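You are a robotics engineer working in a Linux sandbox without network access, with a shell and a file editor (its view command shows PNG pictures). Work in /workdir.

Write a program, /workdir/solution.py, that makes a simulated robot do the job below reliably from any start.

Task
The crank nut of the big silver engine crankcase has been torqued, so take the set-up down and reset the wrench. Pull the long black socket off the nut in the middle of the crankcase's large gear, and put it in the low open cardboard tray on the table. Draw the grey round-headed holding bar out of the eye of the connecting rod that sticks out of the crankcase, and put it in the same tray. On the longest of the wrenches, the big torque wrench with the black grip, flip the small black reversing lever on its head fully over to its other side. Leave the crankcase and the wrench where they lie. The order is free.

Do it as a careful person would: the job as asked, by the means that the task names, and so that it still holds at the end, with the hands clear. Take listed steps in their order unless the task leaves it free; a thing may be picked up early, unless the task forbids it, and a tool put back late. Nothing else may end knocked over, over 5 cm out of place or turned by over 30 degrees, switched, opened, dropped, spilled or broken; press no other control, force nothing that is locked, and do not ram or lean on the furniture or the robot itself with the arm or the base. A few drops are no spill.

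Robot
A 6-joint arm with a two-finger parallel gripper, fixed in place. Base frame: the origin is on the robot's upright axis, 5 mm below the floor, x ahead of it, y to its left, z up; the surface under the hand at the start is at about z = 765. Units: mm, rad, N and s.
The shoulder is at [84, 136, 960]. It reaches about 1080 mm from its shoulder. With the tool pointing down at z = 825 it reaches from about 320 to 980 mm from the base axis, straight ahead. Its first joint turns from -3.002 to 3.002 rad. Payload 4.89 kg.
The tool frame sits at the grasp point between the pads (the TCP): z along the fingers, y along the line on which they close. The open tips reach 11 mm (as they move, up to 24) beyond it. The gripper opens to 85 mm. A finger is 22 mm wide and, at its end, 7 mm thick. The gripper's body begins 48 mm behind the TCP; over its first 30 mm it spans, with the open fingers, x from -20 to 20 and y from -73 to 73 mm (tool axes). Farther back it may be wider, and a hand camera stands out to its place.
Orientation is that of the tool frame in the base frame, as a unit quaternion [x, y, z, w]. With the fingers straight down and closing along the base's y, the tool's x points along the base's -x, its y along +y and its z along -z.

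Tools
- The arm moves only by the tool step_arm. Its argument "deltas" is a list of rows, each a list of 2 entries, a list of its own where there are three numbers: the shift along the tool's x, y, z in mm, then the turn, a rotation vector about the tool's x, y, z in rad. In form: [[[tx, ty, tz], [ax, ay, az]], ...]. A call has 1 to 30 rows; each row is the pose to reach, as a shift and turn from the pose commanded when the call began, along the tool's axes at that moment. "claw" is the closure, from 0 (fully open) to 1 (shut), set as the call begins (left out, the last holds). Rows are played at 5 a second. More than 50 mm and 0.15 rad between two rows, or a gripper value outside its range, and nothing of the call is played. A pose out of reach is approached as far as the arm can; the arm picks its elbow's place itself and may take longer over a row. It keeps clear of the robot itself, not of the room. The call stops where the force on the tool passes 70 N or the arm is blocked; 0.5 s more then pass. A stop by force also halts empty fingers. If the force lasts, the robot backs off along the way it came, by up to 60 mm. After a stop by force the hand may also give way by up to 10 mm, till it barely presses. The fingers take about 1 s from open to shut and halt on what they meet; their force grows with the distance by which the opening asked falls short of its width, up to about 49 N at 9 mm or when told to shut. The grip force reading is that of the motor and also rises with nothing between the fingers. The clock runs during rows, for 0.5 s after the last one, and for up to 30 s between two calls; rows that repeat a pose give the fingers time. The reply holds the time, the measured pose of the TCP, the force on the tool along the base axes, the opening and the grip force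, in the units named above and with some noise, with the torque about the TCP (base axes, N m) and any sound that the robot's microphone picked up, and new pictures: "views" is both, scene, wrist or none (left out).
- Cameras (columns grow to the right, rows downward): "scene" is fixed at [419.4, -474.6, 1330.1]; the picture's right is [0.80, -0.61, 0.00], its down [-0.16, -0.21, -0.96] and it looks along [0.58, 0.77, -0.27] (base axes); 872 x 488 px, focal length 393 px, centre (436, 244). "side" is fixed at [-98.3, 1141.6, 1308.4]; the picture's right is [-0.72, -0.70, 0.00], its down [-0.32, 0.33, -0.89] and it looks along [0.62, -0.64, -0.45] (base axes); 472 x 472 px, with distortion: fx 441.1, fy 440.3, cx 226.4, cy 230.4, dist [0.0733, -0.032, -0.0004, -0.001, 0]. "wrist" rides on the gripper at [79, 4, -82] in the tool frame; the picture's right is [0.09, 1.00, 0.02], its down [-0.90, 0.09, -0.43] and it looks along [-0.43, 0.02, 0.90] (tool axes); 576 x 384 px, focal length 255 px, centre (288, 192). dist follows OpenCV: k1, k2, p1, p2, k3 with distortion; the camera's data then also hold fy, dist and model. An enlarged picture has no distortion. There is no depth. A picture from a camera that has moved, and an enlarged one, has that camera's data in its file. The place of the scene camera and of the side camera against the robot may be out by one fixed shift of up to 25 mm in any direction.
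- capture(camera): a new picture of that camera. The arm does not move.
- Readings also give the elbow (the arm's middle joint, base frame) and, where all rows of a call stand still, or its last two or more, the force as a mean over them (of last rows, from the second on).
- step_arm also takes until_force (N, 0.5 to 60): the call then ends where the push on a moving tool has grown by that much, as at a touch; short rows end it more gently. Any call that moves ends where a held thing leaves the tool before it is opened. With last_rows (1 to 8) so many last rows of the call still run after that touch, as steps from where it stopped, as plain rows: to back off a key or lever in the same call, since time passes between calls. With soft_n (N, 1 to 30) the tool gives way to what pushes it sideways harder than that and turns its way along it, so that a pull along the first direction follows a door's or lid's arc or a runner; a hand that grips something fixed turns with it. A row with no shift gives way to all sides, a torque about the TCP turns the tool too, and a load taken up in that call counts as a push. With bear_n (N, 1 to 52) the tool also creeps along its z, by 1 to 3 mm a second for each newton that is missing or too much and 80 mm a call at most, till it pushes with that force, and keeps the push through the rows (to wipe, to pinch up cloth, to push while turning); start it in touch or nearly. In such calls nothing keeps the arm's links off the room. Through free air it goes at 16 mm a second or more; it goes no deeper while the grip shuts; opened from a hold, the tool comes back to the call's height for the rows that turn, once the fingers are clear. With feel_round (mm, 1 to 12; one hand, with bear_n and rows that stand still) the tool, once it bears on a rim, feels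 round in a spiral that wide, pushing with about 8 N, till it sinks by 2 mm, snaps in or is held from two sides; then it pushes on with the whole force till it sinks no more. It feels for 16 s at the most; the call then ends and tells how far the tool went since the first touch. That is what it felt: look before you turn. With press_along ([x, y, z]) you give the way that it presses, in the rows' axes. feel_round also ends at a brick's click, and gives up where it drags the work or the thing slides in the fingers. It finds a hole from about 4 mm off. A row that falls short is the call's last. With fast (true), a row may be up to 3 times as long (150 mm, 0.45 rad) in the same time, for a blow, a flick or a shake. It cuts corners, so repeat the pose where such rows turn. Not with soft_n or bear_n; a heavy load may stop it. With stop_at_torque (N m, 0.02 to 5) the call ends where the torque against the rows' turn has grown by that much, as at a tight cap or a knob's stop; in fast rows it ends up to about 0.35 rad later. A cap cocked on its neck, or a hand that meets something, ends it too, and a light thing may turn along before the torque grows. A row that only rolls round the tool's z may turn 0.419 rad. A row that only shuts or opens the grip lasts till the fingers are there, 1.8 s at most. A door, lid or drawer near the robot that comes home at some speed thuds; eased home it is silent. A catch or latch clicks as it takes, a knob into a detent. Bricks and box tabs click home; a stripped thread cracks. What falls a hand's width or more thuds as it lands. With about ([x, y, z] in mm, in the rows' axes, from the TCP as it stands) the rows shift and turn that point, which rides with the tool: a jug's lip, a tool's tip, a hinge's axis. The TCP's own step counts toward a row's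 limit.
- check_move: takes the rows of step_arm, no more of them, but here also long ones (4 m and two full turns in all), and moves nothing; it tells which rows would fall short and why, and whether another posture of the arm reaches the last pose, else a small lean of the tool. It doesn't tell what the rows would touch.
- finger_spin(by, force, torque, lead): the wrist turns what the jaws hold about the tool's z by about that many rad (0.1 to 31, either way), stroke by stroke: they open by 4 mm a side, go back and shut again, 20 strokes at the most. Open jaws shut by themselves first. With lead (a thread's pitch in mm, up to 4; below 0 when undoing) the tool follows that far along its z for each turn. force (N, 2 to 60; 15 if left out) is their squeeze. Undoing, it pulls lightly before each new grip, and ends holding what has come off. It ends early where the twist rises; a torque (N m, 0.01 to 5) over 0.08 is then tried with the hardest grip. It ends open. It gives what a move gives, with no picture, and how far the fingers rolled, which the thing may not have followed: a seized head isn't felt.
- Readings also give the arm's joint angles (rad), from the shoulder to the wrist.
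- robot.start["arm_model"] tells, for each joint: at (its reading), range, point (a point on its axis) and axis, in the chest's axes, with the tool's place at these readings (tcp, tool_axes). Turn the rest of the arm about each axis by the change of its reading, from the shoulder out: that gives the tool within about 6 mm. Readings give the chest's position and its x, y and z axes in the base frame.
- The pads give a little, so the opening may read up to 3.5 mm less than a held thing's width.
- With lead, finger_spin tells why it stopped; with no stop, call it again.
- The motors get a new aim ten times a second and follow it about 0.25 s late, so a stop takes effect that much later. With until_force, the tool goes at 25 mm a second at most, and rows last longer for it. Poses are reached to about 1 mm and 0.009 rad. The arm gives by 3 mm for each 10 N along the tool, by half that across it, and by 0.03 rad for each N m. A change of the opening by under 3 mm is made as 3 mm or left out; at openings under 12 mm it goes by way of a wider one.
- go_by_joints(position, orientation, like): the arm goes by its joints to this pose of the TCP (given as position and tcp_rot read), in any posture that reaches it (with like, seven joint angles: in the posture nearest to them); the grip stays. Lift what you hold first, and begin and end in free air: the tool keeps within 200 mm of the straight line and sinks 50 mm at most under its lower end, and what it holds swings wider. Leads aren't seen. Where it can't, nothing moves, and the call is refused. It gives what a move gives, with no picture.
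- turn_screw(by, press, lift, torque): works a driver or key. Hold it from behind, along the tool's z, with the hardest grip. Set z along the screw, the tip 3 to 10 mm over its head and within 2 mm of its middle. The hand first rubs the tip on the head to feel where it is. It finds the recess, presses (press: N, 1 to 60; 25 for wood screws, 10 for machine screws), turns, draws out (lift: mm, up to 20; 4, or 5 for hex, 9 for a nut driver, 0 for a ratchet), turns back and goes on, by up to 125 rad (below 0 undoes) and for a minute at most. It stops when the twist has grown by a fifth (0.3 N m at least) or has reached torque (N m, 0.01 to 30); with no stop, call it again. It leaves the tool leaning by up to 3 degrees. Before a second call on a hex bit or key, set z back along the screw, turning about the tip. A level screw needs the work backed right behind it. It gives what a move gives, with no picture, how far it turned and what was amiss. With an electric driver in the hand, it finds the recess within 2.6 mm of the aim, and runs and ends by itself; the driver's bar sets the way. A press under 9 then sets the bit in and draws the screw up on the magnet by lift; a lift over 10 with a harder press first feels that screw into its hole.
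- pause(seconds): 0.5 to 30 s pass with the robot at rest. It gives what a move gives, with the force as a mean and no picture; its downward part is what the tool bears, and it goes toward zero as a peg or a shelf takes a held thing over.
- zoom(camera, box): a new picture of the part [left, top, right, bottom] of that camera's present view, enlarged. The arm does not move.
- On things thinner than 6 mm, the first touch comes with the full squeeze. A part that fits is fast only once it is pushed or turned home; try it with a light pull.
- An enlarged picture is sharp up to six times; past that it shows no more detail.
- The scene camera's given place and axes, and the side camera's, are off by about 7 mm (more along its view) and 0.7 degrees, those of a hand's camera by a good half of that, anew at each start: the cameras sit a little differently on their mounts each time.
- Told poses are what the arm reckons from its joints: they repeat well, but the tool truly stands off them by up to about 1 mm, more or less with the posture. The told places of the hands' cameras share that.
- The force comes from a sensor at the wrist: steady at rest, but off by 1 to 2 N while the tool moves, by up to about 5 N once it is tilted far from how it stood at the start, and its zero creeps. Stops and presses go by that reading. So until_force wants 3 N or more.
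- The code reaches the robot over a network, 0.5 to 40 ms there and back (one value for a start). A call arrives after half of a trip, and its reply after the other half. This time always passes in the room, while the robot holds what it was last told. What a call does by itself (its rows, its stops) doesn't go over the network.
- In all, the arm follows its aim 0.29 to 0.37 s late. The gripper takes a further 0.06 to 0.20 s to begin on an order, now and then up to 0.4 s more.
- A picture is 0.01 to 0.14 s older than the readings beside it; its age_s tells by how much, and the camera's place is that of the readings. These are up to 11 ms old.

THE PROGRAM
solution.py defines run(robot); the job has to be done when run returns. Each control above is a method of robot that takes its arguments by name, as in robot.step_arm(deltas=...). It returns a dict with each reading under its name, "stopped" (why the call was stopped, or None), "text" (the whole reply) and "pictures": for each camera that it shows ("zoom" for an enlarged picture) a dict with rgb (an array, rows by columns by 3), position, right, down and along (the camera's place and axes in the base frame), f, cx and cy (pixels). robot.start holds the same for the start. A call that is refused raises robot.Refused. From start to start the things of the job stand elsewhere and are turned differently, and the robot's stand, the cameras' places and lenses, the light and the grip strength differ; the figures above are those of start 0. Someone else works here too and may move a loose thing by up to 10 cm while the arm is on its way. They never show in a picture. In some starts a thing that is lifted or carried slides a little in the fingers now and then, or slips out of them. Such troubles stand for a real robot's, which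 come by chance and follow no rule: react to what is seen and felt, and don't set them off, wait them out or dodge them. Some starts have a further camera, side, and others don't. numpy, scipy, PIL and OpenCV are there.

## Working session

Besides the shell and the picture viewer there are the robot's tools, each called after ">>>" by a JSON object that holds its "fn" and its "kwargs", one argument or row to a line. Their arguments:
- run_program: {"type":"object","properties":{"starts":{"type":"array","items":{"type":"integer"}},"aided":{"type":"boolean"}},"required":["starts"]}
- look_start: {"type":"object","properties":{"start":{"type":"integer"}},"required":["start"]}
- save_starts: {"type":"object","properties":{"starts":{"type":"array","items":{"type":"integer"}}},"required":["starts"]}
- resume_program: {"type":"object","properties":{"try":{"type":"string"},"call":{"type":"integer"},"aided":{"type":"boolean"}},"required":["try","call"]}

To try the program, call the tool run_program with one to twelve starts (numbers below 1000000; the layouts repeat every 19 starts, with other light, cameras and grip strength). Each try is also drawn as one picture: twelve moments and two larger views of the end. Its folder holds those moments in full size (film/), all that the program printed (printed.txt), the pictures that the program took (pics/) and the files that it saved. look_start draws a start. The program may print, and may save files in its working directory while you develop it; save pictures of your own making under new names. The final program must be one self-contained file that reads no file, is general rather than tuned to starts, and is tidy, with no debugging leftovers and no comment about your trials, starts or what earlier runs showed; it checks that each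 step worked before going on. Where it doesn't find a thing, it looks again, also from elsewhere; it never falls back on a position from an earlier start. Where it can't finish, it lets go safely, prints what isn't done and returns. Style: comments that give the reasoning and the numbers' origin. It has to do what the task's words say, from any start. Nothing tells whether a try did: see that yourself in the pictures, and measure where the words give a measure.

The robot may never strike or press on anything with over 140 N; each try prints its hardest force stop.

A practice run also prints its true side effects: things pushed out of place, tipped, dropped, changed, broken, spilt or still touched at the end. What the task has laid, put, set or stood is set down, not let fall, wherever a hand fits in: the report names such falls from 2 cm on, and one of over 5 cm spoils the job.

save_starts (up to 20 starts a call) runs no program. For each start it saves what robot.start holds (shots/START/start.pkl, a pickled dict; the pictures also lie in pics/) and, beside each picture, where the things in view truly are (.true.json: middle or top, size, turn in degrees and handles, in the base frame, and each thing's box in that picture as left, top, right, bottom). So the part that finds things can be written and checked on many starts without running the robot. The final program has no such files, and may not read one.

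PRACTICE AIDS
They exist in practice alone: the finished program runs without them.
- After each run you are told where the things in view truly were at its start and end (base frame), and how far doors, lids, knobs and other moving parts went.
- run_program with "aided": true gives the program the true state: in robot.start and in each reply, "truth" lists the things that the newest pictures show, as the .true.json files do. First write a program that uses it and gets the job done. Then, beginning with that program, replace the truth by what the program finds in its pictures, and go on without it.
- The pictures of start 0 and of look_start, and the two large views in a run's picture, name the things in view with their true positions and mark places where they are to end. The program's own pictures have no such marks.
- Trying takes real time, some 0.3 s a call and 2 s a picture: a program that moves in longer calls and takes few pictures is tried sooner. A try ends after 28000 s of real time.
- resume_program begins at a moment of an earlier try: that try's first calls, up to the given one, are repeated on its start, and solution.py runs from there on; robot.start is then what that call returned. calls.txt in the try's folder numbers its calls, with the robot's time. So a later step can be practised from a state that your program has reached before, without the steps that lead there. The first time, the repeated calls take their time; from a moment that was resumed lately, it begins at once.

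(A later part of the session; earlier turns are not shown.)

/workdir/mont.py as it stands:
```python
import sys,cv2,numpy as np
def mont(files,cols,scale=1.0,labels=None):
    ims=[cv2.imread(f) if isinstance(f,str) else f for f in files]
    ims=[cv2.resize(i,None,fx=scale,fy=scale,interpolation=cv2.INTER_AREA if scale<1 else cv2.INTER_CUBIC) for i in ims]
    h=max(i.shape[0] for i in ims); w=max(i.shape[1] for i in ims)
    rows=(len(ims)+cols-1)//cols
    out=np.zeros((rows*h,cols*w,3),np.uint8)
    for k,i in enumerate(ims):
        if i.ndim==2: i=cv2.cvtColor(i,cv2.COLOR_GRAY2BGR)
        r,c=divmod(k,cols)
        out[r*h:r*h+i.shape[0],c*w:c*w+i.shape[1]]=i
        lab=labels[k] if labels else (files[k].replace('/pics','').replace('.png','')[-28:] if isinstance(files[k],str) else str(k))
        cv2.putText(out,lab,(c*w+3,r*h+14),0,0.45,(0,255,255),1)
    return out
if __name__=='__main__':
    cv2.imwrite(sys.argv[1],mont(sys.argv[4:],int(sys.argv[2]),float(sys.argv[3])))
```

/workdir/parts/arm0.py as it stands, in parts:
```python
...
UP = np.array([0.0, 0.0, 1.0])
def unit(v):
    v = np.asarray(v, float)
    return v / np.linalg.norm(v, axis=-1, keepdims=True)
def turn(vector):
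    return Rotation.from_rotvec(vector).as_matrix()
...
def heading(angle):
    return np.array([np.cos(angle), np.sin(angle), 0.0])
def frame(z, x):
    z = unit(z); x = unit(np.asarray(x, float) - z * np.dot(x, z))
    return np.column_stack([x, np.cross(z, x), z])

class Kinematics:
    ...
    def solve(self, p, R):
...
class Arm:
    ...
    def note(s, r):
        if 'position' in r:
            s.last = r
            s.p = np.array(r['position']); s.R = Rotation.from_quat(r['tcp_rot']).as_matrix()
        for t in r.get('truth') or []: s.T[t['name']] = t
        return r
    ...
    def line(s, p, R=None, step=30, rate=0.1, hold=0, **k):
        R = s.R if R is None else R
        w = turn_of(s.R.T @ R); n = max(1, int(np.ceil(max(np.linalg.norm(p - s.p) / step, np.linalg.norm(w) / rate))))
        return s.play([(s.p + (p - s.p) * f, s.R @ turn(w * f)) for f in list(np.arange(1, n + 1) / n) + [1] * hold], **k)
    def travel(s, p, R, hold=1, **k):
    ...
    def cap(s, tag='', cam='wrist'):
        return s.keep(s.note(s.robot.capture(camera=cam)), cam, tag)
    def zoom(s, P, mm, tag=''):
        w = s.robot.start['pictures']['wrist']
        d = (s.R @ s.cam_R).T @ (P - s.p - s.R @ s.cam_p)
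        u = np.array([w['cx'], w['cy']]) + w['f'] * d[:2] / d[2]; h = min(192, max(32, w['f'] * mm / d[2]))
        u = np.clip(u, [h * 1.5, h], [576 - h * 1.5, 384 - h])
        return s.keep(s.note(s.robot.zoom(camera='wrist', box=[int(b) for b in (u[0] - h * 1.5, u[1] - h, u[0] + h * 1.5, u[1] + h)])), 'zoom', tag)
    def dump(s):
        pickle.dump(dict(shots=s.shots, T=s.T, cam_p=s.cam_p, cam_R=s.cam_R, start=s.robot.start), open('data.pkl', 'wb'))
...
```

```bash
cd /workdir && cat > he.py <<'E'
import sys; sys.path.insert(0,'parts')
from arm0 import *
from scipy.optimize import least_squares
import itertools
def feats(p):
    if 'F' not in p:
        g=cv2.cvtColor(p['rgb'],cv2.COLOR_RGB2GRAY)
        k,d=cv2.SIFT_create(contrastThreshold=0.02,enable_precise_upscale=True).detectAndCompute(g,None)
        p['F']=np.array([q.pt for q in k]),np.sqrt(d/d.sum(1,keepdims=True))
    return p['F']
def calib(shots,half=0.5,verbose=True,fit_f=False):
    F=[feats(p) for p in shots]; M=[]
    for i,j in itertools.combinations(range(len(shots)),2):
        m=[a for a,b in cv2.BFMatcher().knnMatch(F[i][1],F[j][1],k=2) if a.distance<0.75*b.distance]
        for a in m:
            M.append((i,j,*F[i][0][a.queryIdx],*F[j][0][a.trainIdx]))
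    M=np.array(M)
    C=np.array([np.column_stack([p['right'],p['down'],p['along']]) for p in shots]); P=np.array([p['position'] for p in shots])
    K=np.array([[p['cx'],p['cy'],p['f']] for p in shots])
    def res(x):
        I=M[:,0].astype(int); J=M[:,1].astype(int)
        C2=C@turn(x[3:6]/1000); P2=P+C@x[:3]; f=K[:,2:]*(1+x[6]/1000)
        a=np.einsum('nij,nj->ni',C2[I],np.c_[(M[:,2:4]+half-K[I,:2])/f[I],np.ones(len(M))])
        ends=[]
        for dep in(130,800):
            q=np.einsum('nji,nj->ni',C2[J],P2[I]+a*dep-P2[J]); ends.append(q[:,:2]/np.maximum(q[:,2:],20)*f[J]+K[J,:2]-half-M[:,4:6])
        d=ends[1]-ends[0]; t=np.clip(-(ends[0]*d).sum(1)/((d*d).sum(1)+1e-9),0,1)
        return ends[0]+t[:,None]*d
    x=np.zeros(7); pri=np.array([4,4,4,7,7,7,10 if fit_f else 1e-3])
    for gate,sc in((40,8),(10,2),(3,0.7)):
        M=M[np.linalg.norm(res(x),axis=1)<gate]
        for it in range(3):
            w=1/np.sqrt(1+(res(x)**2).sum(1,keepdims=True)/sc**2)
            s=least_squares(lambda x:np.r_[(res(x)*w).ravel()/sc,x/pri],x); x=s.x
    r=np.linalg.norm(res(x),axis=1)
    if verbose:
        print('n',len(r),'inl',(abs(r)<1).sum(),'med %.2f'%np.median(abs(r)),'x',x,'sd',np.sqrt(np.diag(np.linalg.inv(s.jac.T@s.jac))))
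    return x
def fix(p,x):
    q=dict(p); C=np.column_stack([p['right'],p['down'],p['along']]); q['position']=p['position']+C@x[:3]
    C=C@turn(x[3:6]/1000); q['right'],q['down'],q['along']=C.T; q['C']=C; return q
if __name__=='__main__':
    D=pickle.load(open('runs/004_start0/data.pkl','rb'))
    S=[p for p in D['shots'] if p['tag']=='case']
    for half in(0,0.5): calib(S,half)
    calib(S,fit_f=True)
    calib(S[:3]); calib(S[:5]); calib(S[3:])
    S=[p for p in D['shots'] if p['tag']=='case_wide']
    calib(S,0);calib(S);calib(S,fit_f=True); calib(S[:3])
    S=[p for p in D['shots'] if p['tag']=='lev_wide']; calib(S)
    S=[p for p in D['shots'] if p['tag']=='lev']; calib(S)
    calib(D['shots'])
E
time python3 he.py
```

```text
n 1646 inl 1317 med 0.46 x [  1.85   6.06 -14.73   2.01  -2.62  -4.41  -0.  ] sd [0.07 0.2  3.14 0.56 0.19 1.04 0.  ]
n 1644 inl 1322 med 0.46 x [  1.77   5.85 -14.88   2.06  -3.06  -3.91  -0.  ] sd [0.07 0.19 3.14 0.53 0.19 1.03 0.  ]
n 1646 inl 1322 med 0.46 x [  1.79   5.93 -13.66   2.16  -3.1   -3.93 -12.33] sd [0.07 0.2  3.24 0.53 0.19 1.03 5.87]
n 683 inl 560 med 0.38 x [ 1.7   5.36 -5.59  1.02 -2.88  4.76 -0.  ] sd [0.13 0.37 3.79 0.93 0.3  6.91 0.  ]
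n 1391 inl 1142 med 0.43 x [  1.79   5.91 -15.06   2.34  -3.15  -2.28  -0.  ] sd [0.09 0.27 3.5  0.69 0.22 1.95 0.  ]
n 138 inl 98 med 0.47 x [ 2.22  5.19  0.08  0.68 -4.79 -3.63  0.  ] sd [0.28 0.33 3.85 1.03 0.83 1.89 0.  ]
n 2456 inl 2052 med 0.36 x [ 2.12  5.7  19.55  1.18 -2.7  -2.44 -0.  ] sd [0.05 0.11 1.74 0.2  0.09 0.37 0.  ]
n 2462 inl 2057 med 0.35 x [ 1.69  5.29 20.    1.91 -3.37 -2.24 -0.  ] sd [0.05 0.11 1.8  0.19 0.09 0.37 0.  ]
n 2465 inl 2057 med 0.36 x [ 1.68  5.26 22.62  1.95 -3.37 -2.23 -1.25] sd [0.05 0.11 1.68 0.2  0.09 0.36 1.74]
n 750 inl 638 med 0.31 x [ 1.74  5.2   0.63  2.43 -3.61  2.08  0.  ] sd [0.14 0.35 3.9  0.45 0.19 6.96 0.  ]
n 265 inl 209 med 0.39 x [ 1.55  5.25 -0.11  1.19 -2.67 -3.56  0.  ] sd [0.21 0.29 3.86 0.73 0.7  2.22 0.  ]
n 40 inl 23 med 0.86 x [ 0.59  4.24 -0.46 -2.27  0.94  0.38 -0.  ] sd [0.69 1.47 3.78 4.99 2.43 5.38 0.  ]
n 6386 inl 4721 med 0.50 x [ 1.74  5.45  4.85  1.81 -3.32 -1.74 -0.  ] sd [0.02 0.05 0.2  0.13 0.06 0.17 0.  ]
real	0m14.449s
user	0m27.106s
sys	0m0.303s
```

```bash
cd /workdir && cat > geo.py <<'E'
import json,pickle,glob,sys,numpy as np
from scipy.optimize import least_squares
np.set_printoptions(precision=3,suppress=True,linewidth=200)
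TT=[]
for d in glob.glob('shots/*'):
    T={}
    for f in glob.glob(d+'/pics/*.true.json'):
        for t in json.load(open(f))['things']: T[t['name']]=t
    TT.append(T)
TT.append(pickle.load(open('runs/004_start0/data.pkl','rb'))['T'])
names=['deep socket','crank holding bar','large starter gear','small idler gear','connecting rod','chain tensioner guide','crankshaft','engine crankcase','crank nut','large torque wrench reversing lever','large torque wrench setting grip','large torque wrench square drive','large torque wrench','small torque wrench setting grip']
obs=[{(n,k):np.array(T[n][k]) for n in names if n in T for k in('centre','pivot','axis') if k in T[n]} for T in TT]
rz=lambda a:np.array([[np.cos(a),-np.sin(a),0],[np.sin(a),np.cos(a),0],[0,0,1]])
poses=[]
for o in obs:
    d=o['deep socket','centre']-o['crank holding bar','centre']; poses.append(np.r_[o['deep socket','centre'],np.arctan2(d[1],d[0])-np.pi/2])
for it in range(60):
    M={}
    for o,p in zip(obs,poses):
        for k,v in o.items(): M.setdefault(k,[]).append((v-(p[:3] if k[1]!='axis' else 0))@rz(p[3]))
    m={k:np.mean(v,0) for k,v in M.items()}
    ax=np.mean([x for n in('large starter gear','chain tensioner guide') for x in M[n,'axis']],0); a=np.arctan2(-ax[1],-ax[0]); o0=m['large starter gear','pivot']
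    m={k:(v-(o0 if k[1]!='axis' else 0))@rz(a) for k,v in m.items()}
    poses=[least_squares(lambda p:np.concatenate([(rz(p[3])@m[k]+p[:3]-v) if k[1]!='axis' else 50*(rz(p[3])@m[k]-v) for k,v in o.items()]),p).x for o,p in zip(obs,poses)]
tilt=np.arctan2(np.hypot(*ax[:2]),ax[2]); print('tilt',np.degrees(tilt),np.degrees(np.arcsin(np.hypot(*ax[:2]))))
Ry=np.array([[np.cos(tilt),0,-np.sin(tilt)],[0,1,0],[np.sin(tilt),0,np.cos(tilt)]])
for k in m: print(k,m[k],'tilted',m[k]@Ry,np.std(M[k],0),len(M[k]))
print(poses[-1],np.degrees(poses[-1][3]), 'gear over tray floor',np.mean([p[2]-T['card tray']['top'][2] for p,T in zip(poses,TT)]))
print('yaw - bearing',sorted(round(float(np.degrees(p[3]-np.arctan2(p[1],p[0]-60)))) for p in poses))
pickle.dump(m,open('geo.pkl','wb'))
E
python3 geo.py
```

```text
tilt 26.618921774593417 26.49031211005775
('deep socket', 'centre') [-21.032  -0.115  40.185] tilted [-0.798 -0.115 45.349] [0.255 0.224 0.132] 32
('crank holding bar', 'centre') [ 22.08  -94.249 -21.815] tilted [  9.965 -94.249 -29.396] [0.189 0.257 0.132] 32
('large starter gear', 'centre') [ 2.101  0.08  -4.   ] tilted [ 0.086  0.08  -4.517] [0.286 0.307 0.25 ] 9
('large starter gear', 'pivot') [0. 0. 0.] tilted [0. 0. 0.] [0.195 0.34  0.25 ] 9
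('large starter gear', 'axis') [-0.446 -0.     0.89 ] tilted [ 0.    -0.     0.995] [0.002 0.003 0.   ] 9
('connecting rod', 'centre') [ 18.982 -60.642 -43.534] tilted [ -2.535 -60.642 -47.425] [0.25  0.262 0.359] 8
('connecting rod', 'pivot') [ -1.547  -7.563 -54.284] tilted [-25.706  -7.563 -47.837] [0.231 0.176 0.333] 8
('connecting rod', 'axis') [-0.446  0.     0.89 ] tilted [-0.     0.     0.996] [0.002 0.002 0.   ] 8
('large torque wrench reversing lever', 'centre') [-133.94   168.654 -133.818] tilted [-179.701  168.654  -59.621] [0.242 0.226 0.149] 20
('large torque wrench reversing lever', 'pivot') [-130.664  174.938 -136.518] tilted [-177.982  174.938  -63.503] [0.262 0.215 0.33 ] 20
('large torque wrench reversing lever', 'axis') [-0.006  0.02   1.   ] tilted [0.443 0.02  0.897] [0.003 0.002 0.   ] 20
('large torque wrench setting grip', 'centre') [-140.286 -193.751 -141.773] tilted [-188.939 -193.751  -63.891] [0.224 0.224 0.231] 12
('large torque wrench setting grip', 'pivot') [-138.578 -125.546 -142.857] tilted [-187.897 -125.546  -65.624] [0.222 0.183 0.172] 12
('large torque wrench setting grip', 'axis') [-0.026 -1.     0.02 ] tilted [-0.014 -1.     0.029] [0.003 0.002 0.   ] 12
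('small idler gear', 'centre') [45.362 46.713 16.429] tilted [47.915 46.713 -5.637] [0.215 0.236 0.369] 5
('small idler gear', 'pivot') [42.774 46.598 21.829] tilted [48.021 46.598  0.351] [0.277 0.261 0.277] 5
('small idler gear', 'axis') [-0.447  0.001  0.89 ] tilted [-0.001  0.001  0.996] [0.003 0.002 0.   ] 5
('chain tensioner guide', 'centre') [ 100.391 -115.099  -45.922] tilted [  69.174 -115.099  -86.035] [0.207 0.26  0.125] 6
('chain tensioner guide', 'pivot') [ 71.88  -60.353 -55.922] tilted [ 39.205 -60.353 -82.201] [0.348 0.253 0.125] 6
('chain tensioner guide', 'axis') [-0.446  0.     0.89 ] tilted [-0.     0.     0.996] [0.003 0.002 0.   ] 6
('crankshaft', 'centre') [ 22.355   0.265 -44.143] tilted [  0.207   0.265 -49.48 ] [0.118 0.214 0.26 ] 6
('crankshaft', 'pivot') [ 0.072 -0.141  0.024] tilted [ 0.075 -0.141 -0.011] [0.141 0.321 0.15 ] 6
('crankshaft', 'axis') [-0.447  0.     0.89 ] tilted [-0.     0.     0.996] [0.003 0.002 0.   ] 6
('large torque wrench', 'centre') [-133.488   48.965 -146.134] tilted [-184.815   48.965  -70.835] [0.029 0.177 0.04 ] 2
('small torque wrench setting grip', 'centre') [-245.711  191.719 -143.27 ] tilted [-283.86   191.719  -17.993] [0.186 0.175 0.195] 3
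('small torque wrench setting grip', 'pivot') [-203.038  245.851 -143.27 ] tilted [-245.71   245.851  -37.113] [0.243 0.235 0.195] 3
('small torque wrench setting grip', 'axis') [-0.618 -0.786  0.   ] tilted [-0.553 -0.786  0.277] [0.004 0.002 0.   ] 3
('engine crankcase', 'centre') [  5.889 150.718 -67.094] tilted [-24.797 150.718 -62.622] [0. 0. 0.] 1
('crank nut', 'centre') [-4.534 -0.081  9.906] tilted [ 0.385 -0.081 10.887] [0. 0. 0.] 1
('large torque wrench square drive', 'centre') [-129.788  200.031 -129.094] tilted [-173.872  200.031  -57.259] [0. 0. 0.] 1
('large torque wrench square drive', 'pivot') [-129.788  200.031 -136.094] tilted [-177.009  200.031  -63.517] [0. 0. 0.] 1
('large torque wrench square drive', 'axis') [-0.008  0.018  1.   ] tilted [0.441 0.018 0.897] [0. 0. 0.] 1
[824.212 260.319 925.094  -0.398] -22.780408787569097 gear over tray floor 156.2840288447335
yaw - bearing [-43, -43, -42, -42, -42, -42, -42, -42, -41, -40, -40, -40, -40, -40, -40, -40, -40, -39, -37, -37, -37, -37, -37, -37, -37, -37, -34, -31, -31, -31, -28, -28]
```

```bash
cd /workdir && cat > m1.py <<'E'
from he import *
from mont import mont
D=pickle.load(open('runs/004_start0/data.pkl','rb'))
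x=np.array([1.74,5.45,0,1.81,-3.32,-2.0])
O=np.array([824.2,260.3,925.1]); G=turn(UP*np.radians(-22.78))@turn([0,-np.radians(26.6),0])
def proj(p,P):
    q=(P-p['position'])@p['C']; return q[...,:2]/q[...,2:]*p['f']+[p['cx']-.5,p['cy']-.5]
def rect(p,O,G,z,xr,yr,s):
    X,Y=np.meshgrid(np.arange(*xr,s),np.arange(*yr,s),indexing='ij')
    uv=proj(p,O+np.stack([X,Y,X*0+z],-1)@G.T).astype(np.float32)
    return cv2.remap(p['rgb'],uv[...,0],uv[...,1],cv2.INTER_CUBIC)
def grid(im,xr,yr,s,g=10):
    im=im[...,::-1].copy()
    for x in range(int(np.ceil(xr[0]/g))*g,int(xr[1]),g):
        for y in range(int(np.ceil(yr[0]/g))*g,int(yr[1]),g): cv2.circle(im,(round((y-yr[0])/s),round((x-xr[0])/s)),2 if x%(5*g)==0 and y%(5*g)==0 else 1,(0,255,0),-1)
        cv2.putText(im,str(x),(0,round((x-xr[0])/s)+4),0,.4,(0,255,255))
    for y in range(int(np.ceil(yr[0]/g))*g,int(yr[1]),g): cv2.putText(im,str(y),(round((y-yr[0])/s)-10,10),0,.35,(0,255,255))
    return im
if __name__=='__main__':
  for dz in(-6,-3,0,3,6):
    x[2]=dz
    S=[fix(p,x) for p in D['shots'] if p['tag']=='case']
    sc=[]
    for z in np.arange(-8,8.1,1):
        R=[cv2.cvtColor(rect(p,O,G,z,(-60,60),(-60,0),.4),cv2.COLOR_RGB2GRAY).astype(np.float32) for p in S]
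        R=[np.log(r+10) for r in R];R=[np.clip(r-cv2.GaussianBlur(r,(0,0),4),-.3,.3) for r in R]
        X,Y=np.meshgrid(np.arange(-60,60,.4),np.arange(-60,0,.4),indexing='ij'); m=(np.hypot(X,Y)>35)&(np.hypot(X,Y)<54)
        sc.append(np.mean(R,0)[m].var()*1000)
    print(dz,np.array(sc))
E
python3 m1.py
```

```text
-6 [ 4.35  4.59  4.9   5.62  6.94  8.39  9.37 10.09  9.64  7.32  5.69  4.81  4.22  3.9   3.97  4.11  4.12]
-3 [ 4.54  4.78  5.01  5.63  6.88  8.44  9.58 10.49 10.36  7.91  6.08  5.06  4.38  4.01  4.07  4.16  4.14]
0 [ 4.75  4.99  5.16  5.67  6.8   8.39  9.69 10.8  10.96  8.48  6.43  5.3   4.52  4.11  4.14  4.21  4.13]
3 [ 4.95  5.17  5.3   5.69  6.69  8.27  9.72 10.93 11.38  8.98  6.76  5.53  4.67  4.19  4.18  4.21  4.09]
6 [ 5.12  5.3   5.4   5.68  6.55  8.07  9.62 10.92 11.61  9.43  7.06  5.74  4.79  4.24  4.18  4.18  4.03]
```

```bash
cd /workdir && sed -i 's/for dep in(130,800)/for dep in(60,3000)/' he.py && cat > m2.py <<'E'
from m1 import *
for p in D['shots']:
    uv,d=feats(p); C=np.column_stack([p['right'],p['down'],p['along']])
    r=np.c_[(uv-[p['cx'],p['cy']])/p['f'],np.ones(len(uv))]@C.T@p['R']
    m=-r[:,0]/r[:,2]<0.7; p['F']=uv[m],d[m]
x=calib([p for p in D['shots'] if 'wide' in p['tag']],0); x=calib([p for p in D['shots'] if 'wide' in p['tag']]); calib(D['shots'],0);calib(D['shots'],fit_f=True);x=calib(D['shots'])
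np.save('x0.npy',x)
S=[fix(p,x) for p in D['shots'] if p['tag']=='case']
xr,yr,s=(-115,125),(-125,115),.25
cv2.imwrite('v/a.jpg',mont([grid(rect(S[i],O,G,0,xr,yr,s),xr,yr,s) for i in(1,3)],2))
E
python3 m2.py
```

```text
n 1419 inl 1138 med 0.39 x [ 2.15  5.76  6.25  0.89 -2.66 -1.86  0.  ] sd [0.07 0.18 0.55 0.47 0.15 0.45 0.  ]
n 1417 inl 1142 med 0.38 x [ 1.76  5.3   6.17  1.33 -3.35 -1.43  0.  ] sd [0.06 0.18 0.57 0.45 0.14 0.45 0.  ]
n 3832 inl 2545 med 0.65 x [ 1.66  5.2   2.52 -0.08 -2.2  -0.46  0.  ] sd [0.03 0.09 0.32 0.28 0.09 0.38 0.  ]
n 3888 inl 2760 med 0.56 x [ 1.72  5.3   2.89  1.11 -3.22 -1.05 -0.1 ] sd [0.03 0.1  0.56 0.3  0.1  0.38 1.48]
n 3887 inl 2759 med 0.56 x [ 1.73  5.31  2.78  1.13 -3.23 -1.06 -0.  ] sd [0.03 0.1  0.36 0.3  0.1  0.38 0.  ]
```

View /workdir/v/a.jpg

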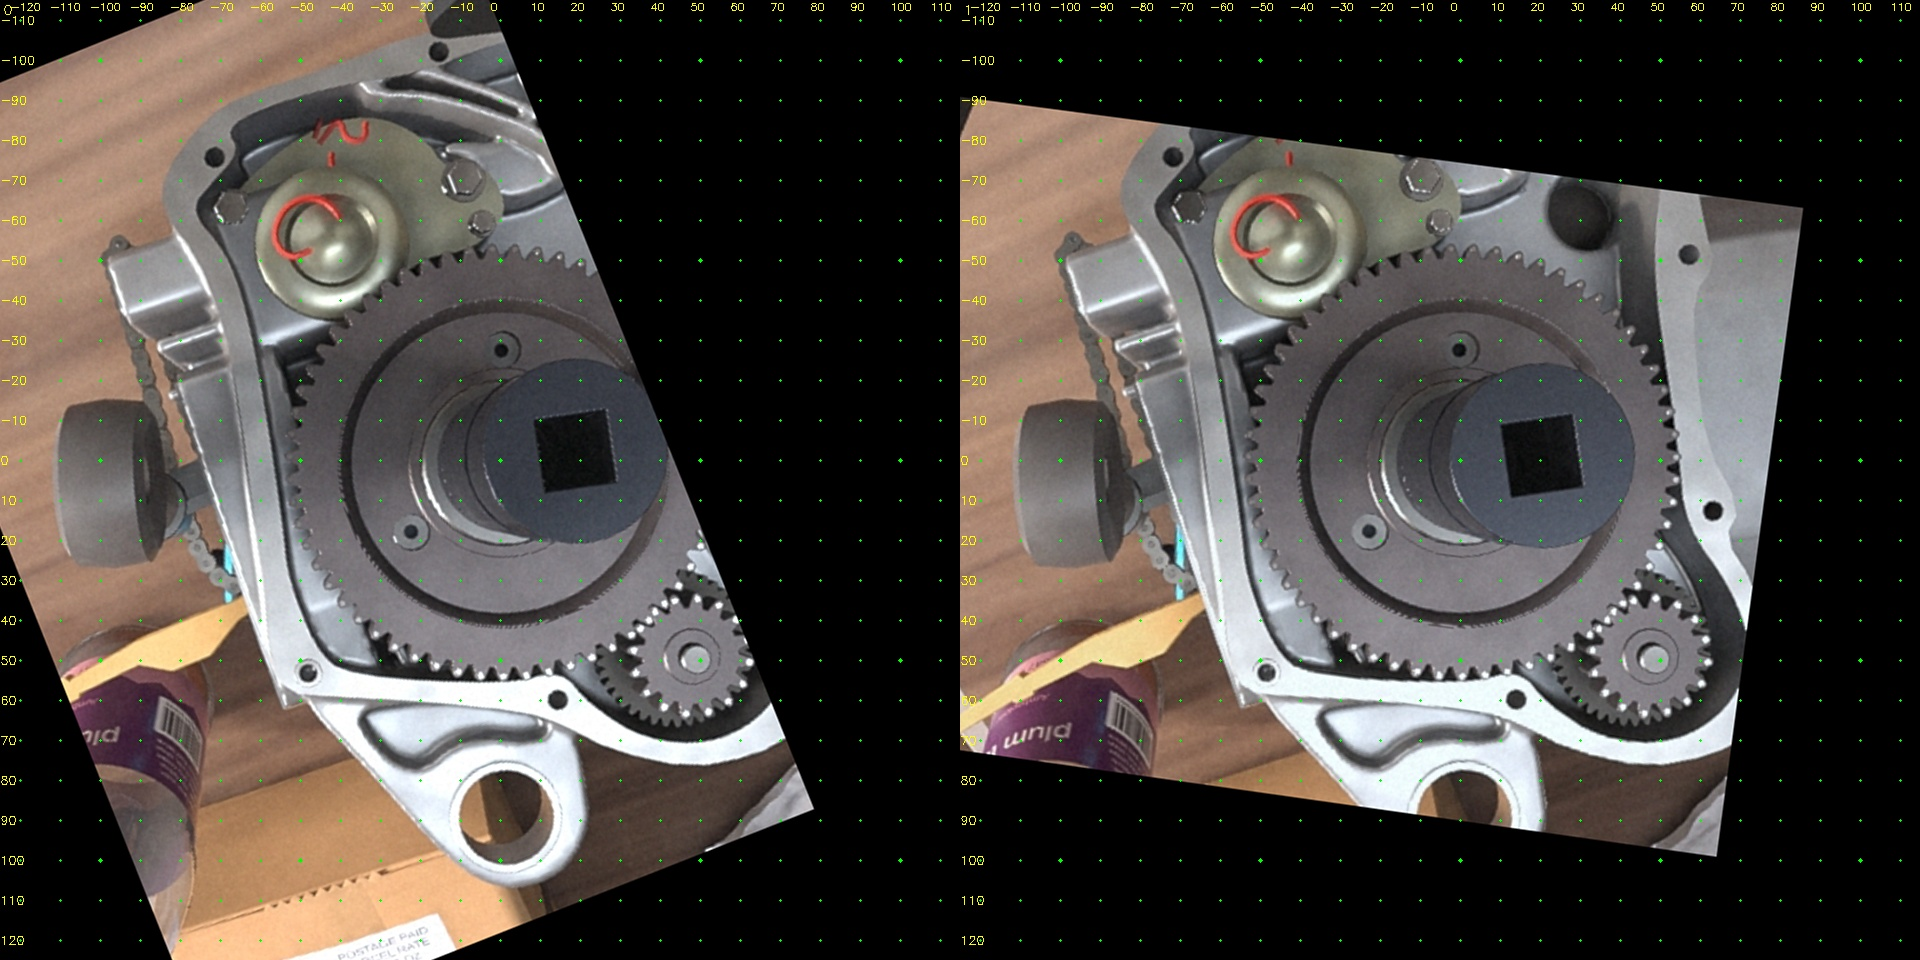

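```bash
cd /workdir && cat > m3.py <<'E'
from m1 import *
x=np.load('x0.npy')
S=[fix(p,x) for p in D['shots'] if p['tag']=='case']
def tri(obs,S):
    A=np.zeros((3,3));b=np.zeros(3)
    for i,(u,v) in obs.items():
        p=S[i]; d=unit(p['C']@[(u+.5-p['cx'])/p['f'],(v+.5-p['cy'])/p['f'],1]); M=np.eye(3)-np.outer(d,d); A+=M;b+=M@p['position']
    P=np.linalg.solve(A,b); return P,[np.linalg.norm(proj(S[i],P)-uv).round(1) for i,uv in obs.items()]
bc=O+G@[9.965,-94.249,-29.396]
# bar frame: x along -axis
k=2616/2214
P,e=tri({5:(143*k,972*k-976),6:(902*k-872,957*k-976)},S); print((P-O)@G,e)
n=unit(heading(np.radians(-109))+UP*-.1)
a=unit(G@([5,-96,8.5]-np.array([9.965,-94.249,-29.396]))); print(a,np.degrees(np.arccos(a[2])))
n=heading(np.radians(-108.8)); n=unit(n-UP*(n@a)/a[2]); print(n,n@G)
B=frame(n,-a)
xr,yr,s=(-70,70),(-35,35),.2
ims=[grid(rect(S[i],bc,B,z,xr,yr,s),xr,yr,s) for i,z in((6,0),(6,10.5),(5,10.5))]
L=[fix(p,x) for p in D['shots'] if p['tag']=='lev']
W0=O+turn(UP*np.radians(-22.78))@[-130.664,174.938,-136.518]; WG=frame([0.002,.02,1],[.405,.914,-.02])
xr,yr,s=(-40,55),(-28,28),.135
ims+=[grid(rect(L[i],W0,WG,0,xr,yr,s),xr,yr,s,5) for i in(1,3)]
cv2.imwrite('v/a.jpg',mont(ims,5))
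E
python3 m3.py
```

```text
[   6.39 -102.91    7.92] [np.float64(1.2), np.float64(1.2)]
[-0.53  0.17  0.83] 34.152865196111875
[-0.32 -0.95 -0.01] [ 0.06 -1.   -0.04]
```

View /workdir/v/a.jpg

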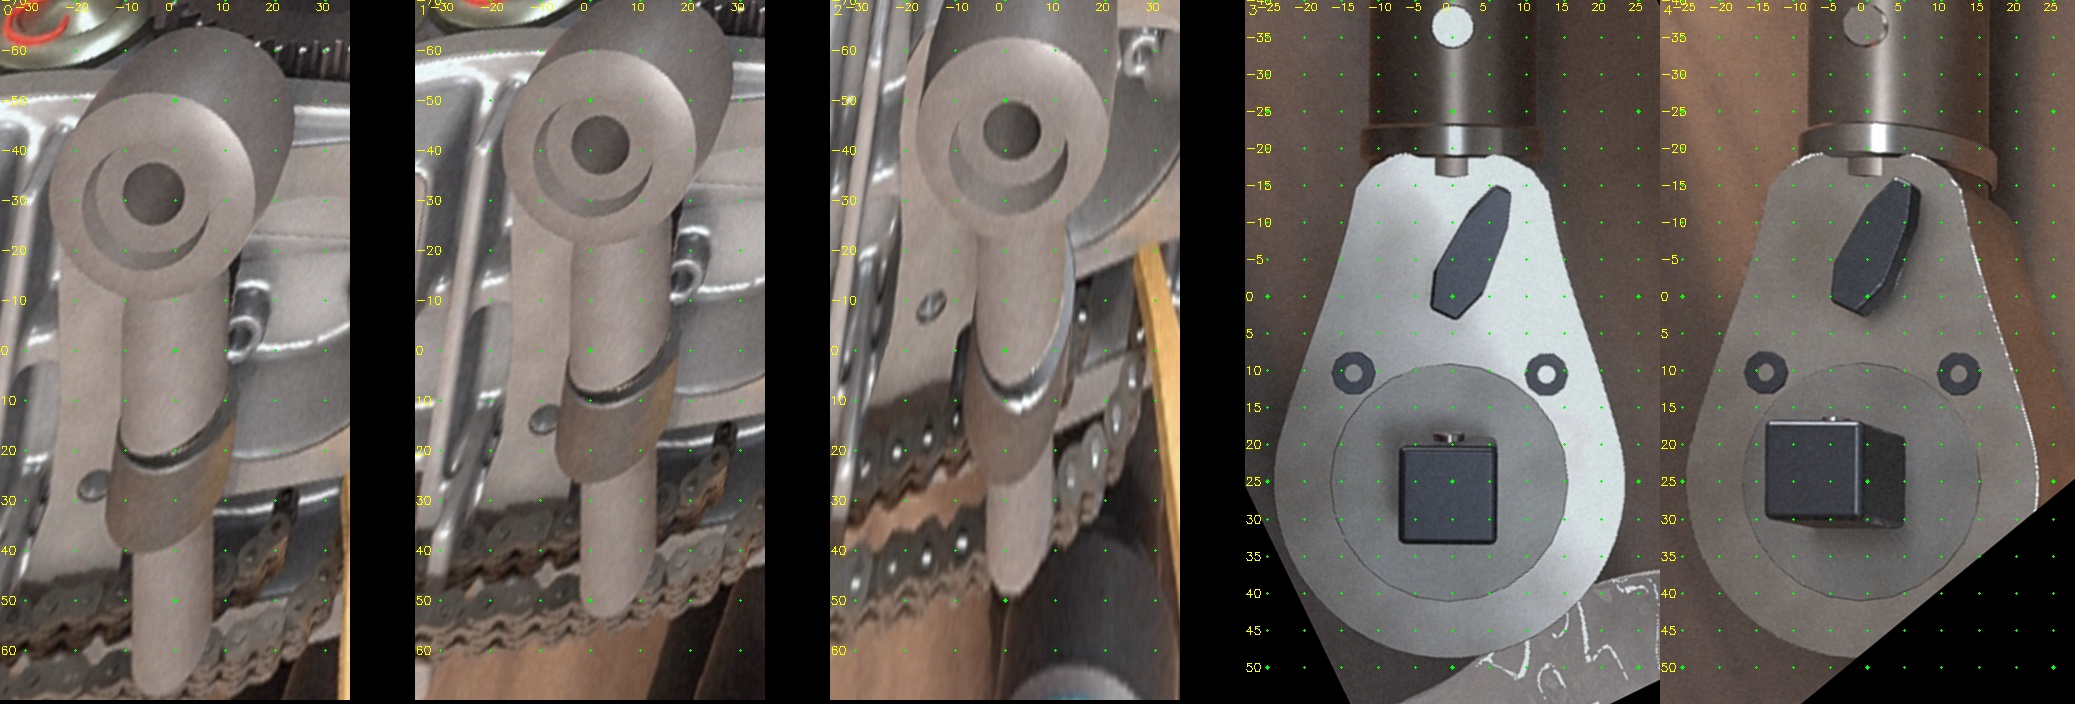

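```bash
cd /workdir && cat > parts/aid1.py <<'E'
def say(a,tag):
    r=a.last; print(f"{tag:14s} t={r['clock']} p={a.p} F={r['wrist_force']} T={r['wrist_torque']} w={r['gripper_width']} g={r['grasp_force']}", [l for l in r['text'].split('\n') if l.split(':')[0] not in('clock','position','tcp_rot','wrist_force','wrist_torque','gripper_width','grasp_force','joint angles','elbow','chest position','chest axes') and 'joints allow' not in l])
def grip(a,w,n=5):
    return a.note(a.robot.step_arm(deltas=[[[0,0,0],[0,0,0]]]*n,claw=float(np.clip(1-w/85,0,1))))
def true_case(T):
    so=np.array(T['deep socket']['centre']); b=np.array(T['crank holding bar']['centre']); d=so-b
    yaw=np.arctan2(d[1],d[0])-np.arctan2(94.13,-43.11); Y=turn(UP*yaw)
    return (so+b)/2-Y@[.52,-47.18,9.18],Y,Y@turn([0,-np.radians(26.6),0])
E
cat parts/arm0.py parts/aid1.py > solution.py; cat >> solution.py <<'E'
def run(robot):
    a=Arm(robot); O,Y,G=true_case(a.T)
    tr=a.T['card tray']; tc=np.array(tr['top']); ty=np.radians(tr['yaw']); long=heading(ty+np.pi/2)
    if long@tc<0: long=-long
    side=np.cross(UP,long)
    # socket
    ax=G[:,2]; R=frame(-ax,-G[:,0]); g=O+ax*64
    a.travel(g+ax*90,R); say(a,'over')
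    a.line(g,R,step=20,claw=1-55/85,hold=1); say(a,'at')
    grip(a,0); say(a,'grip')
    for i in range(4): a.line(a.p+ax*6,R,step=3); say(a,'pull')
    a.line(a.p+ax*80,R); say(a,'off')
    Rv=frame(-UP,-long); spot=tc+long*55+side*45
    a.travel(spot*[.85,.85,0]+UP*1110,Rv); a.travel(spot+UP*160,Rv); a.line(spot+UP*75,Rv,hold=1); say(a,'above')
    a.line(spot+UP*40,Rv,step=3,until_force=4); say(a,'touch'); grip(a,50); say(a,'open'); a.line(a.p+UP*100); a.travel(spot*[.85,.85,0]+UP*1110,Rv)
    # bar
    n=G@unit([.06,-1,-.04]); bax=G@unit([-4.6,1.2,38]); head=O+G@[5.5,-92.8,8.6]
    R=frame(n,-UP); z=R[:,0]; x=np.cross(n,z); x*=-np.sign(x@G[:,0]); R=frame(z,x); g=head-z*12
    a.travel(g-z*110,R); a.line(g-z*60,R,claw=1-40/85,hold=1); say(a,'over bar')
    a.line(g,R,step=10,until_force=10); say(a,'at'); a.cap('b','side')
    grip(a,0); say(a,'grip')
    for i in range(7): a.line(a.p+bax*10,R,step=5); say(a,'pull')
    a.line(a.p+bax*80,R); a.cap('held'); print(a.T['crank holding bar'])
    spot=tc-long*0-side*25
    a.travel(spot*[.85,.85,0]+UP*1110,Rv); a.travel(spot+UP*190,Rv); a.line(spot+UP*115,Rv,hold=1); say(a,'above')
    a.line(spot+UP*70,Rv,step=3,until_force=3); say(a,'touch'); grip(a,19); say(a,'loosen')
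    L=100; c=a.p+long*L*np.sin(.59)-UP*L*np.cos(.59)
    for t in np.radians(np.arange(40,90,6)):
        r=a.line(c-long*L*np.sin(t)+UP*L*np.cos(t),Rv,step=4,until_force=20); say(a,'arc')
        if r['stopped']: break
    a.cap('b','side'); a.cap('laid'); print(a.T['crank holding bar'])
    grip(a,40); say(a,'open'); a.line(a.p+UP*120); a.cap('done'); print(a.T['crank holding bar'],a.T['deep socket']); a.travel(spot*[.85,.85,0]+UP*1090,Rv)
    # lever
    piv=O+Y@[-130.664,174.938,-136.518]; wa=Y@unit([.03,1,0]); u=turn(UP*np.radians(-25))@-wa; R=frame(-UP,u); g=piv+u*3
    a.travel(g*[.95,.95,0]+UP*1050,R); a.travel(g+UP*100,R,claw=1-16/85); a.line(g+UP*40,R,hold=2); say(a,'over lever'); a.zoom(piv,30)
    a.line(g+UP*15,R,step=1.5,until_force=4); say(a,'touch'); a.line(a.p+UP*1.5,R,hold=1); say(a,'back'); a.zoom(piv,30)
    grip(a,0); say(a,'grip'); a.zoom(piv,30); print(a.T.get('large torque wrench reversing lever'))
    for i in range(7):
        a.note(robot.step_arm(deltas=[[[0,0,0],[0,0,-.04*k]] for k in range(1,5)],about=[-3,0,0],views='wrist')); say(a,'turn'); print(a.T.get('large torque wrench reversing lever'))
    grip(a,16); say(a,'open'); a.line(a.p+UP*100); a.zoom(piv,30)
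E
```

```text
(no output)
```

>>> {"fn": "run_program", "kwargs": {
  "starts": [0],
  "aided": true
}}

```text
start 0: the program ran to its end; ended at 106 s after 67 calls; force stops 0; side effects: deep socket was dropped, not set down; deep socket was let fall 15 cm into its place; picture: runs/005_start0/film.png
truly, at the start (base frame, mm): deep socket middle [805.0, 268.0, 965.0], turned -105.0 degrees; card tray top [453.0, 805.0, 769.0], turned 134.0 degrees; crank holding bar middle [808.0, 165.0, 903.0], turned -109.0 degrees; large torque wrench setting grip middle [620.0, 136.0, 783.0], turned to 0.0 degrees (shut 0.0, open 270.0); connecting rod middle [818.0, 197.0, 882.0], turned to -12.3 degrees (shut 0.0, open 360.0); large starter gear middle [826.0, 260.0, 921.0], turned to 0.0 degrees (shut 0.0, open 360.0); cam chain middle [775.0, 166.0, 813.0], turned to -3.1 degrees (shut -100.0, open 100.0); chain tensioner guide middle [872.0, 115.0, 879.0], turned to -0.0 degrees (shut 0.0, open 12.0); cam chain middle [796.0, 165.0, 823.0], turned to -5.5 degrees (shut -100.0, open 100.0); cam chain middle [821.0, 163.0, 834.0], turned to 1.4 degrees (shut -100.0, open 100.0); bottle cap middle [946.0, 75.0, 953.0], turned -83.0 degrees; cam chain middle [847.0, 162.0, 847.0], turned to -1.5 degrees (shut -100.0, open 100.0); crankshaft middle [845.0, 252.0, 881.0], turned to -0.2 degrees (shut 0.0, open 360.0)
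truly, at the end (base frame, mm): deep socket middle [460.0, 870.0, 785.0], turned -29.0 degrees; card tray top [453.0, 805.0, 769.0], turned 134.0 degrees; crank holding bar middle [462.0, 779.0, 783.0], turned -46.0 degrees; large torque wrench reversing lever middle [772.0, 465.0, 791.0], turned to 50.0 degrees (shut 0.0, open 50.0); large torque wrench square drive middle [782.0, 495.0, 796.0], turned to 0.0 degrees (shut 0.0, open 360.0); bubble wrap middle [817.0, 548.0, 768.0]; large torque wrench middle [723.0, 356.0, 779.0], turned -113.0 degrees; engine crankcase middle [888.0, 397.0, 858.0], turned -105.0 degrees; small torque wrench setting grip middle [672.0, 532.0, 782.0], turned to 0.0 degrees (shut 0.0, open 270.0); small torque wrench middle [805.0, 606.0, 782.0], turned -151.0 degrees; taper punch middle [768.0, 619.0, 772.0], turned 119.0 degrees; small torque wrench reversing lever middle [847.0, 617.0, 784.0], turned to 0.0 degrees (shut 0.0, open 50.0); crank nut middle [820.0, 262.0, 935.0], turned -105.0 degrees; small idler gear middle [884.0, 286.0, 942.0], turned to -0.0 degrees (shut 0.0, open 360.0); large starter gear middle [826.0, 260.0, 921.0], turned to 0.0 degrees (shut 0.0, open 360.0); extension bar middle [879.0, 607.0, 782.0], turned -151.0 degrees
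truly, parts that move: large torque wrench setting grip turns from 0 (shut) to 270 (open) degrees: 0 at the start, 0 to 0 on the way, 0 at the end; connecting rod turns from 0 (shut) to 360 (open) degrees: -12.3 at the start, -12.3 to -12 on the way, -12.3 at the end; large starter gear turns from 0 (shut) to 360 (open) degrees: 0 at the start, 0 to 0 on the way, 0 at the end; cam chain turns from -100 (shut) to 100 (open) degrees: -3.1 at the start, -3.1 to -3.1 on the way, -3.1 at the end; chain tensioner guide turns from 0 (shut) to 12 (open) degrees: -0 at the start, -0 to -0 on the way, -0 at the end; cam chain turns from -100 (shut) to 100 (open) degrees: -5.5 at the start, -5.6 to -5.5 on the way, -5.6 at the end; cam chain turns from -100 (shut) to 100 (open) degrees: 1.4 at the start, 1.4 to 1.4 on the way, 1.4 at the end; cam chain turns from -100 (shut) to 100 (open) degrees: -1.5 at the start, -1.5 to -1.5 on the way, -1.5 at the end
, 1.0] T=[-0.08, 0.1, 0.16] w=6.7 g=48.7 ['mean force: [0.16, 0.25, 0.33]']
{'name': 'large torque wrench reversing lever', 'centre': [767.0, 468.0, 791.0], 'moves': 'turns', 'axis': [0.02, 0.01, 1.0], 'pivot': [772.0, 472.0, 789.0], 'now': -0.0, 'shut_open': [0.0, 50.0]}
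turn           t=92.8 p=[770.1 470.1 813.9] F=[1.1, -0.6, 0.5] T=[0.01, 0.09, -0.02] w=6.7 g=48.6 []
{'name': 'large torque wrench reversing lever', 'centre': [767.0, 467.0, 791.0], 'moves': 'turns', 'axis': [0.01, 0.01, 1.0], 'pivot': [772.0, 472.0, 789.0], 'now': 8.5, 'shut_open': [0.0, 50.0]}
turn           t=94.4 p=[770.2 469.9 813.9] F=[-0.8, 0.0, 0.9] T=[0.06, 0.03, 0.0] w=6.7 g=48.9 []
{'name': 'large torque wrench reversing lever', 'centre': [768.0, 466.0, 791.0], 'moves': 'turns', 'axis': [0.01, 0.02, 1.0], 'pivot': [772.0, 472.0, 789.0], 'now': 18.0, 'shut_open': [0.0, 50.0]}
turn           t=95.9 p=[771.1 469.4 813.8] F=[0.4, 0.3, 0.2] T=[0.01, 0.02, 0.0] w=6.7 g=49.0 []
{'name': 'large torque wrench reversing lever', 'centre': [769.0, 466.0, 791.0], 'moves': 'turns', 'axis': [0.01, 0.02, 1.0], 'pivot': [772.0, 472.0, 789.0], 'now': 27.1, 'shut_open': [0.0, 50.0]}
turn           t=97.4 p=[771.5 469.2 813.8] F=[0.7, 0.2, 0.8] T=[-0.16, 0.1, 0.0] w=6.7 g=49.1 []
{'name': 'large torque wrench reversing lever', 'centre': [771.0, 465.0, 791.0], 'moves': 'turns', 'axis': [0.01, 0.02, 1.0], 'pivot': [772.0, 472.0, 789.0], 'now': 36.6, 'shut_open': [0.0, 50.0]}
turn           t=98.9 p=[772.  469.1 813.9] F=[0.8, -0.8, 1.2] T=[0.08, 0.07, 0.03] w=6.7 g=48.9 []
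{'name': 'large torque wrench reversing lever', 'centre': [772.0, 465.0, 791.0], 'moves': 'turns', 'axis': [0.01, 0.02, 1.0], 'pivot': [772.0, 472.0, 789.0], 'now': 45.7, 'shut_open': [0.0, 50.0]}
turn           t=100.4 p=[771.7 469.4 813.8] F=[-2.5, 1.5, 0.1] T=[0.16, 0.02, -0.9] w=7.6 g=48.7 ['heard: click']
{'name': 'large torque wrench reversing lever', 'centre': [772.0, 465.0, 791.0], 'moves': 'turns', 'axis': [0.02, 0.01, 1.0], 'pivot': [772.0, 472.0, 789.0], 'now': 50.0, 'shut_open': [0.0, 50.0]}
turn           t=101.9 p=[772.1 469.8 813.9] F=[-4.3, -0.7, 0.6] T=[0.09, 0.13, -0.86] w=10.1 g=49.1 []
{'name': 'large torque wrench reversing lever', 'centre': [773.0, 465.0, 791.0], 'moves': 'turns', 'axis': [0.02, 0.01, 1.0], 'pivot': [772.0, 472.0, 789.0], 'now': 50.0, 'shut_open': [0.0, 50.0]}
open           t=104.4 p=[772.1 469.9 814. ] F=[0.3, -0.6, 0.4] T=[0.07, 0.06, 0.01] w=16.0 g=0.1 ['mean force: [0.19, -0.28, 0.21]']
```

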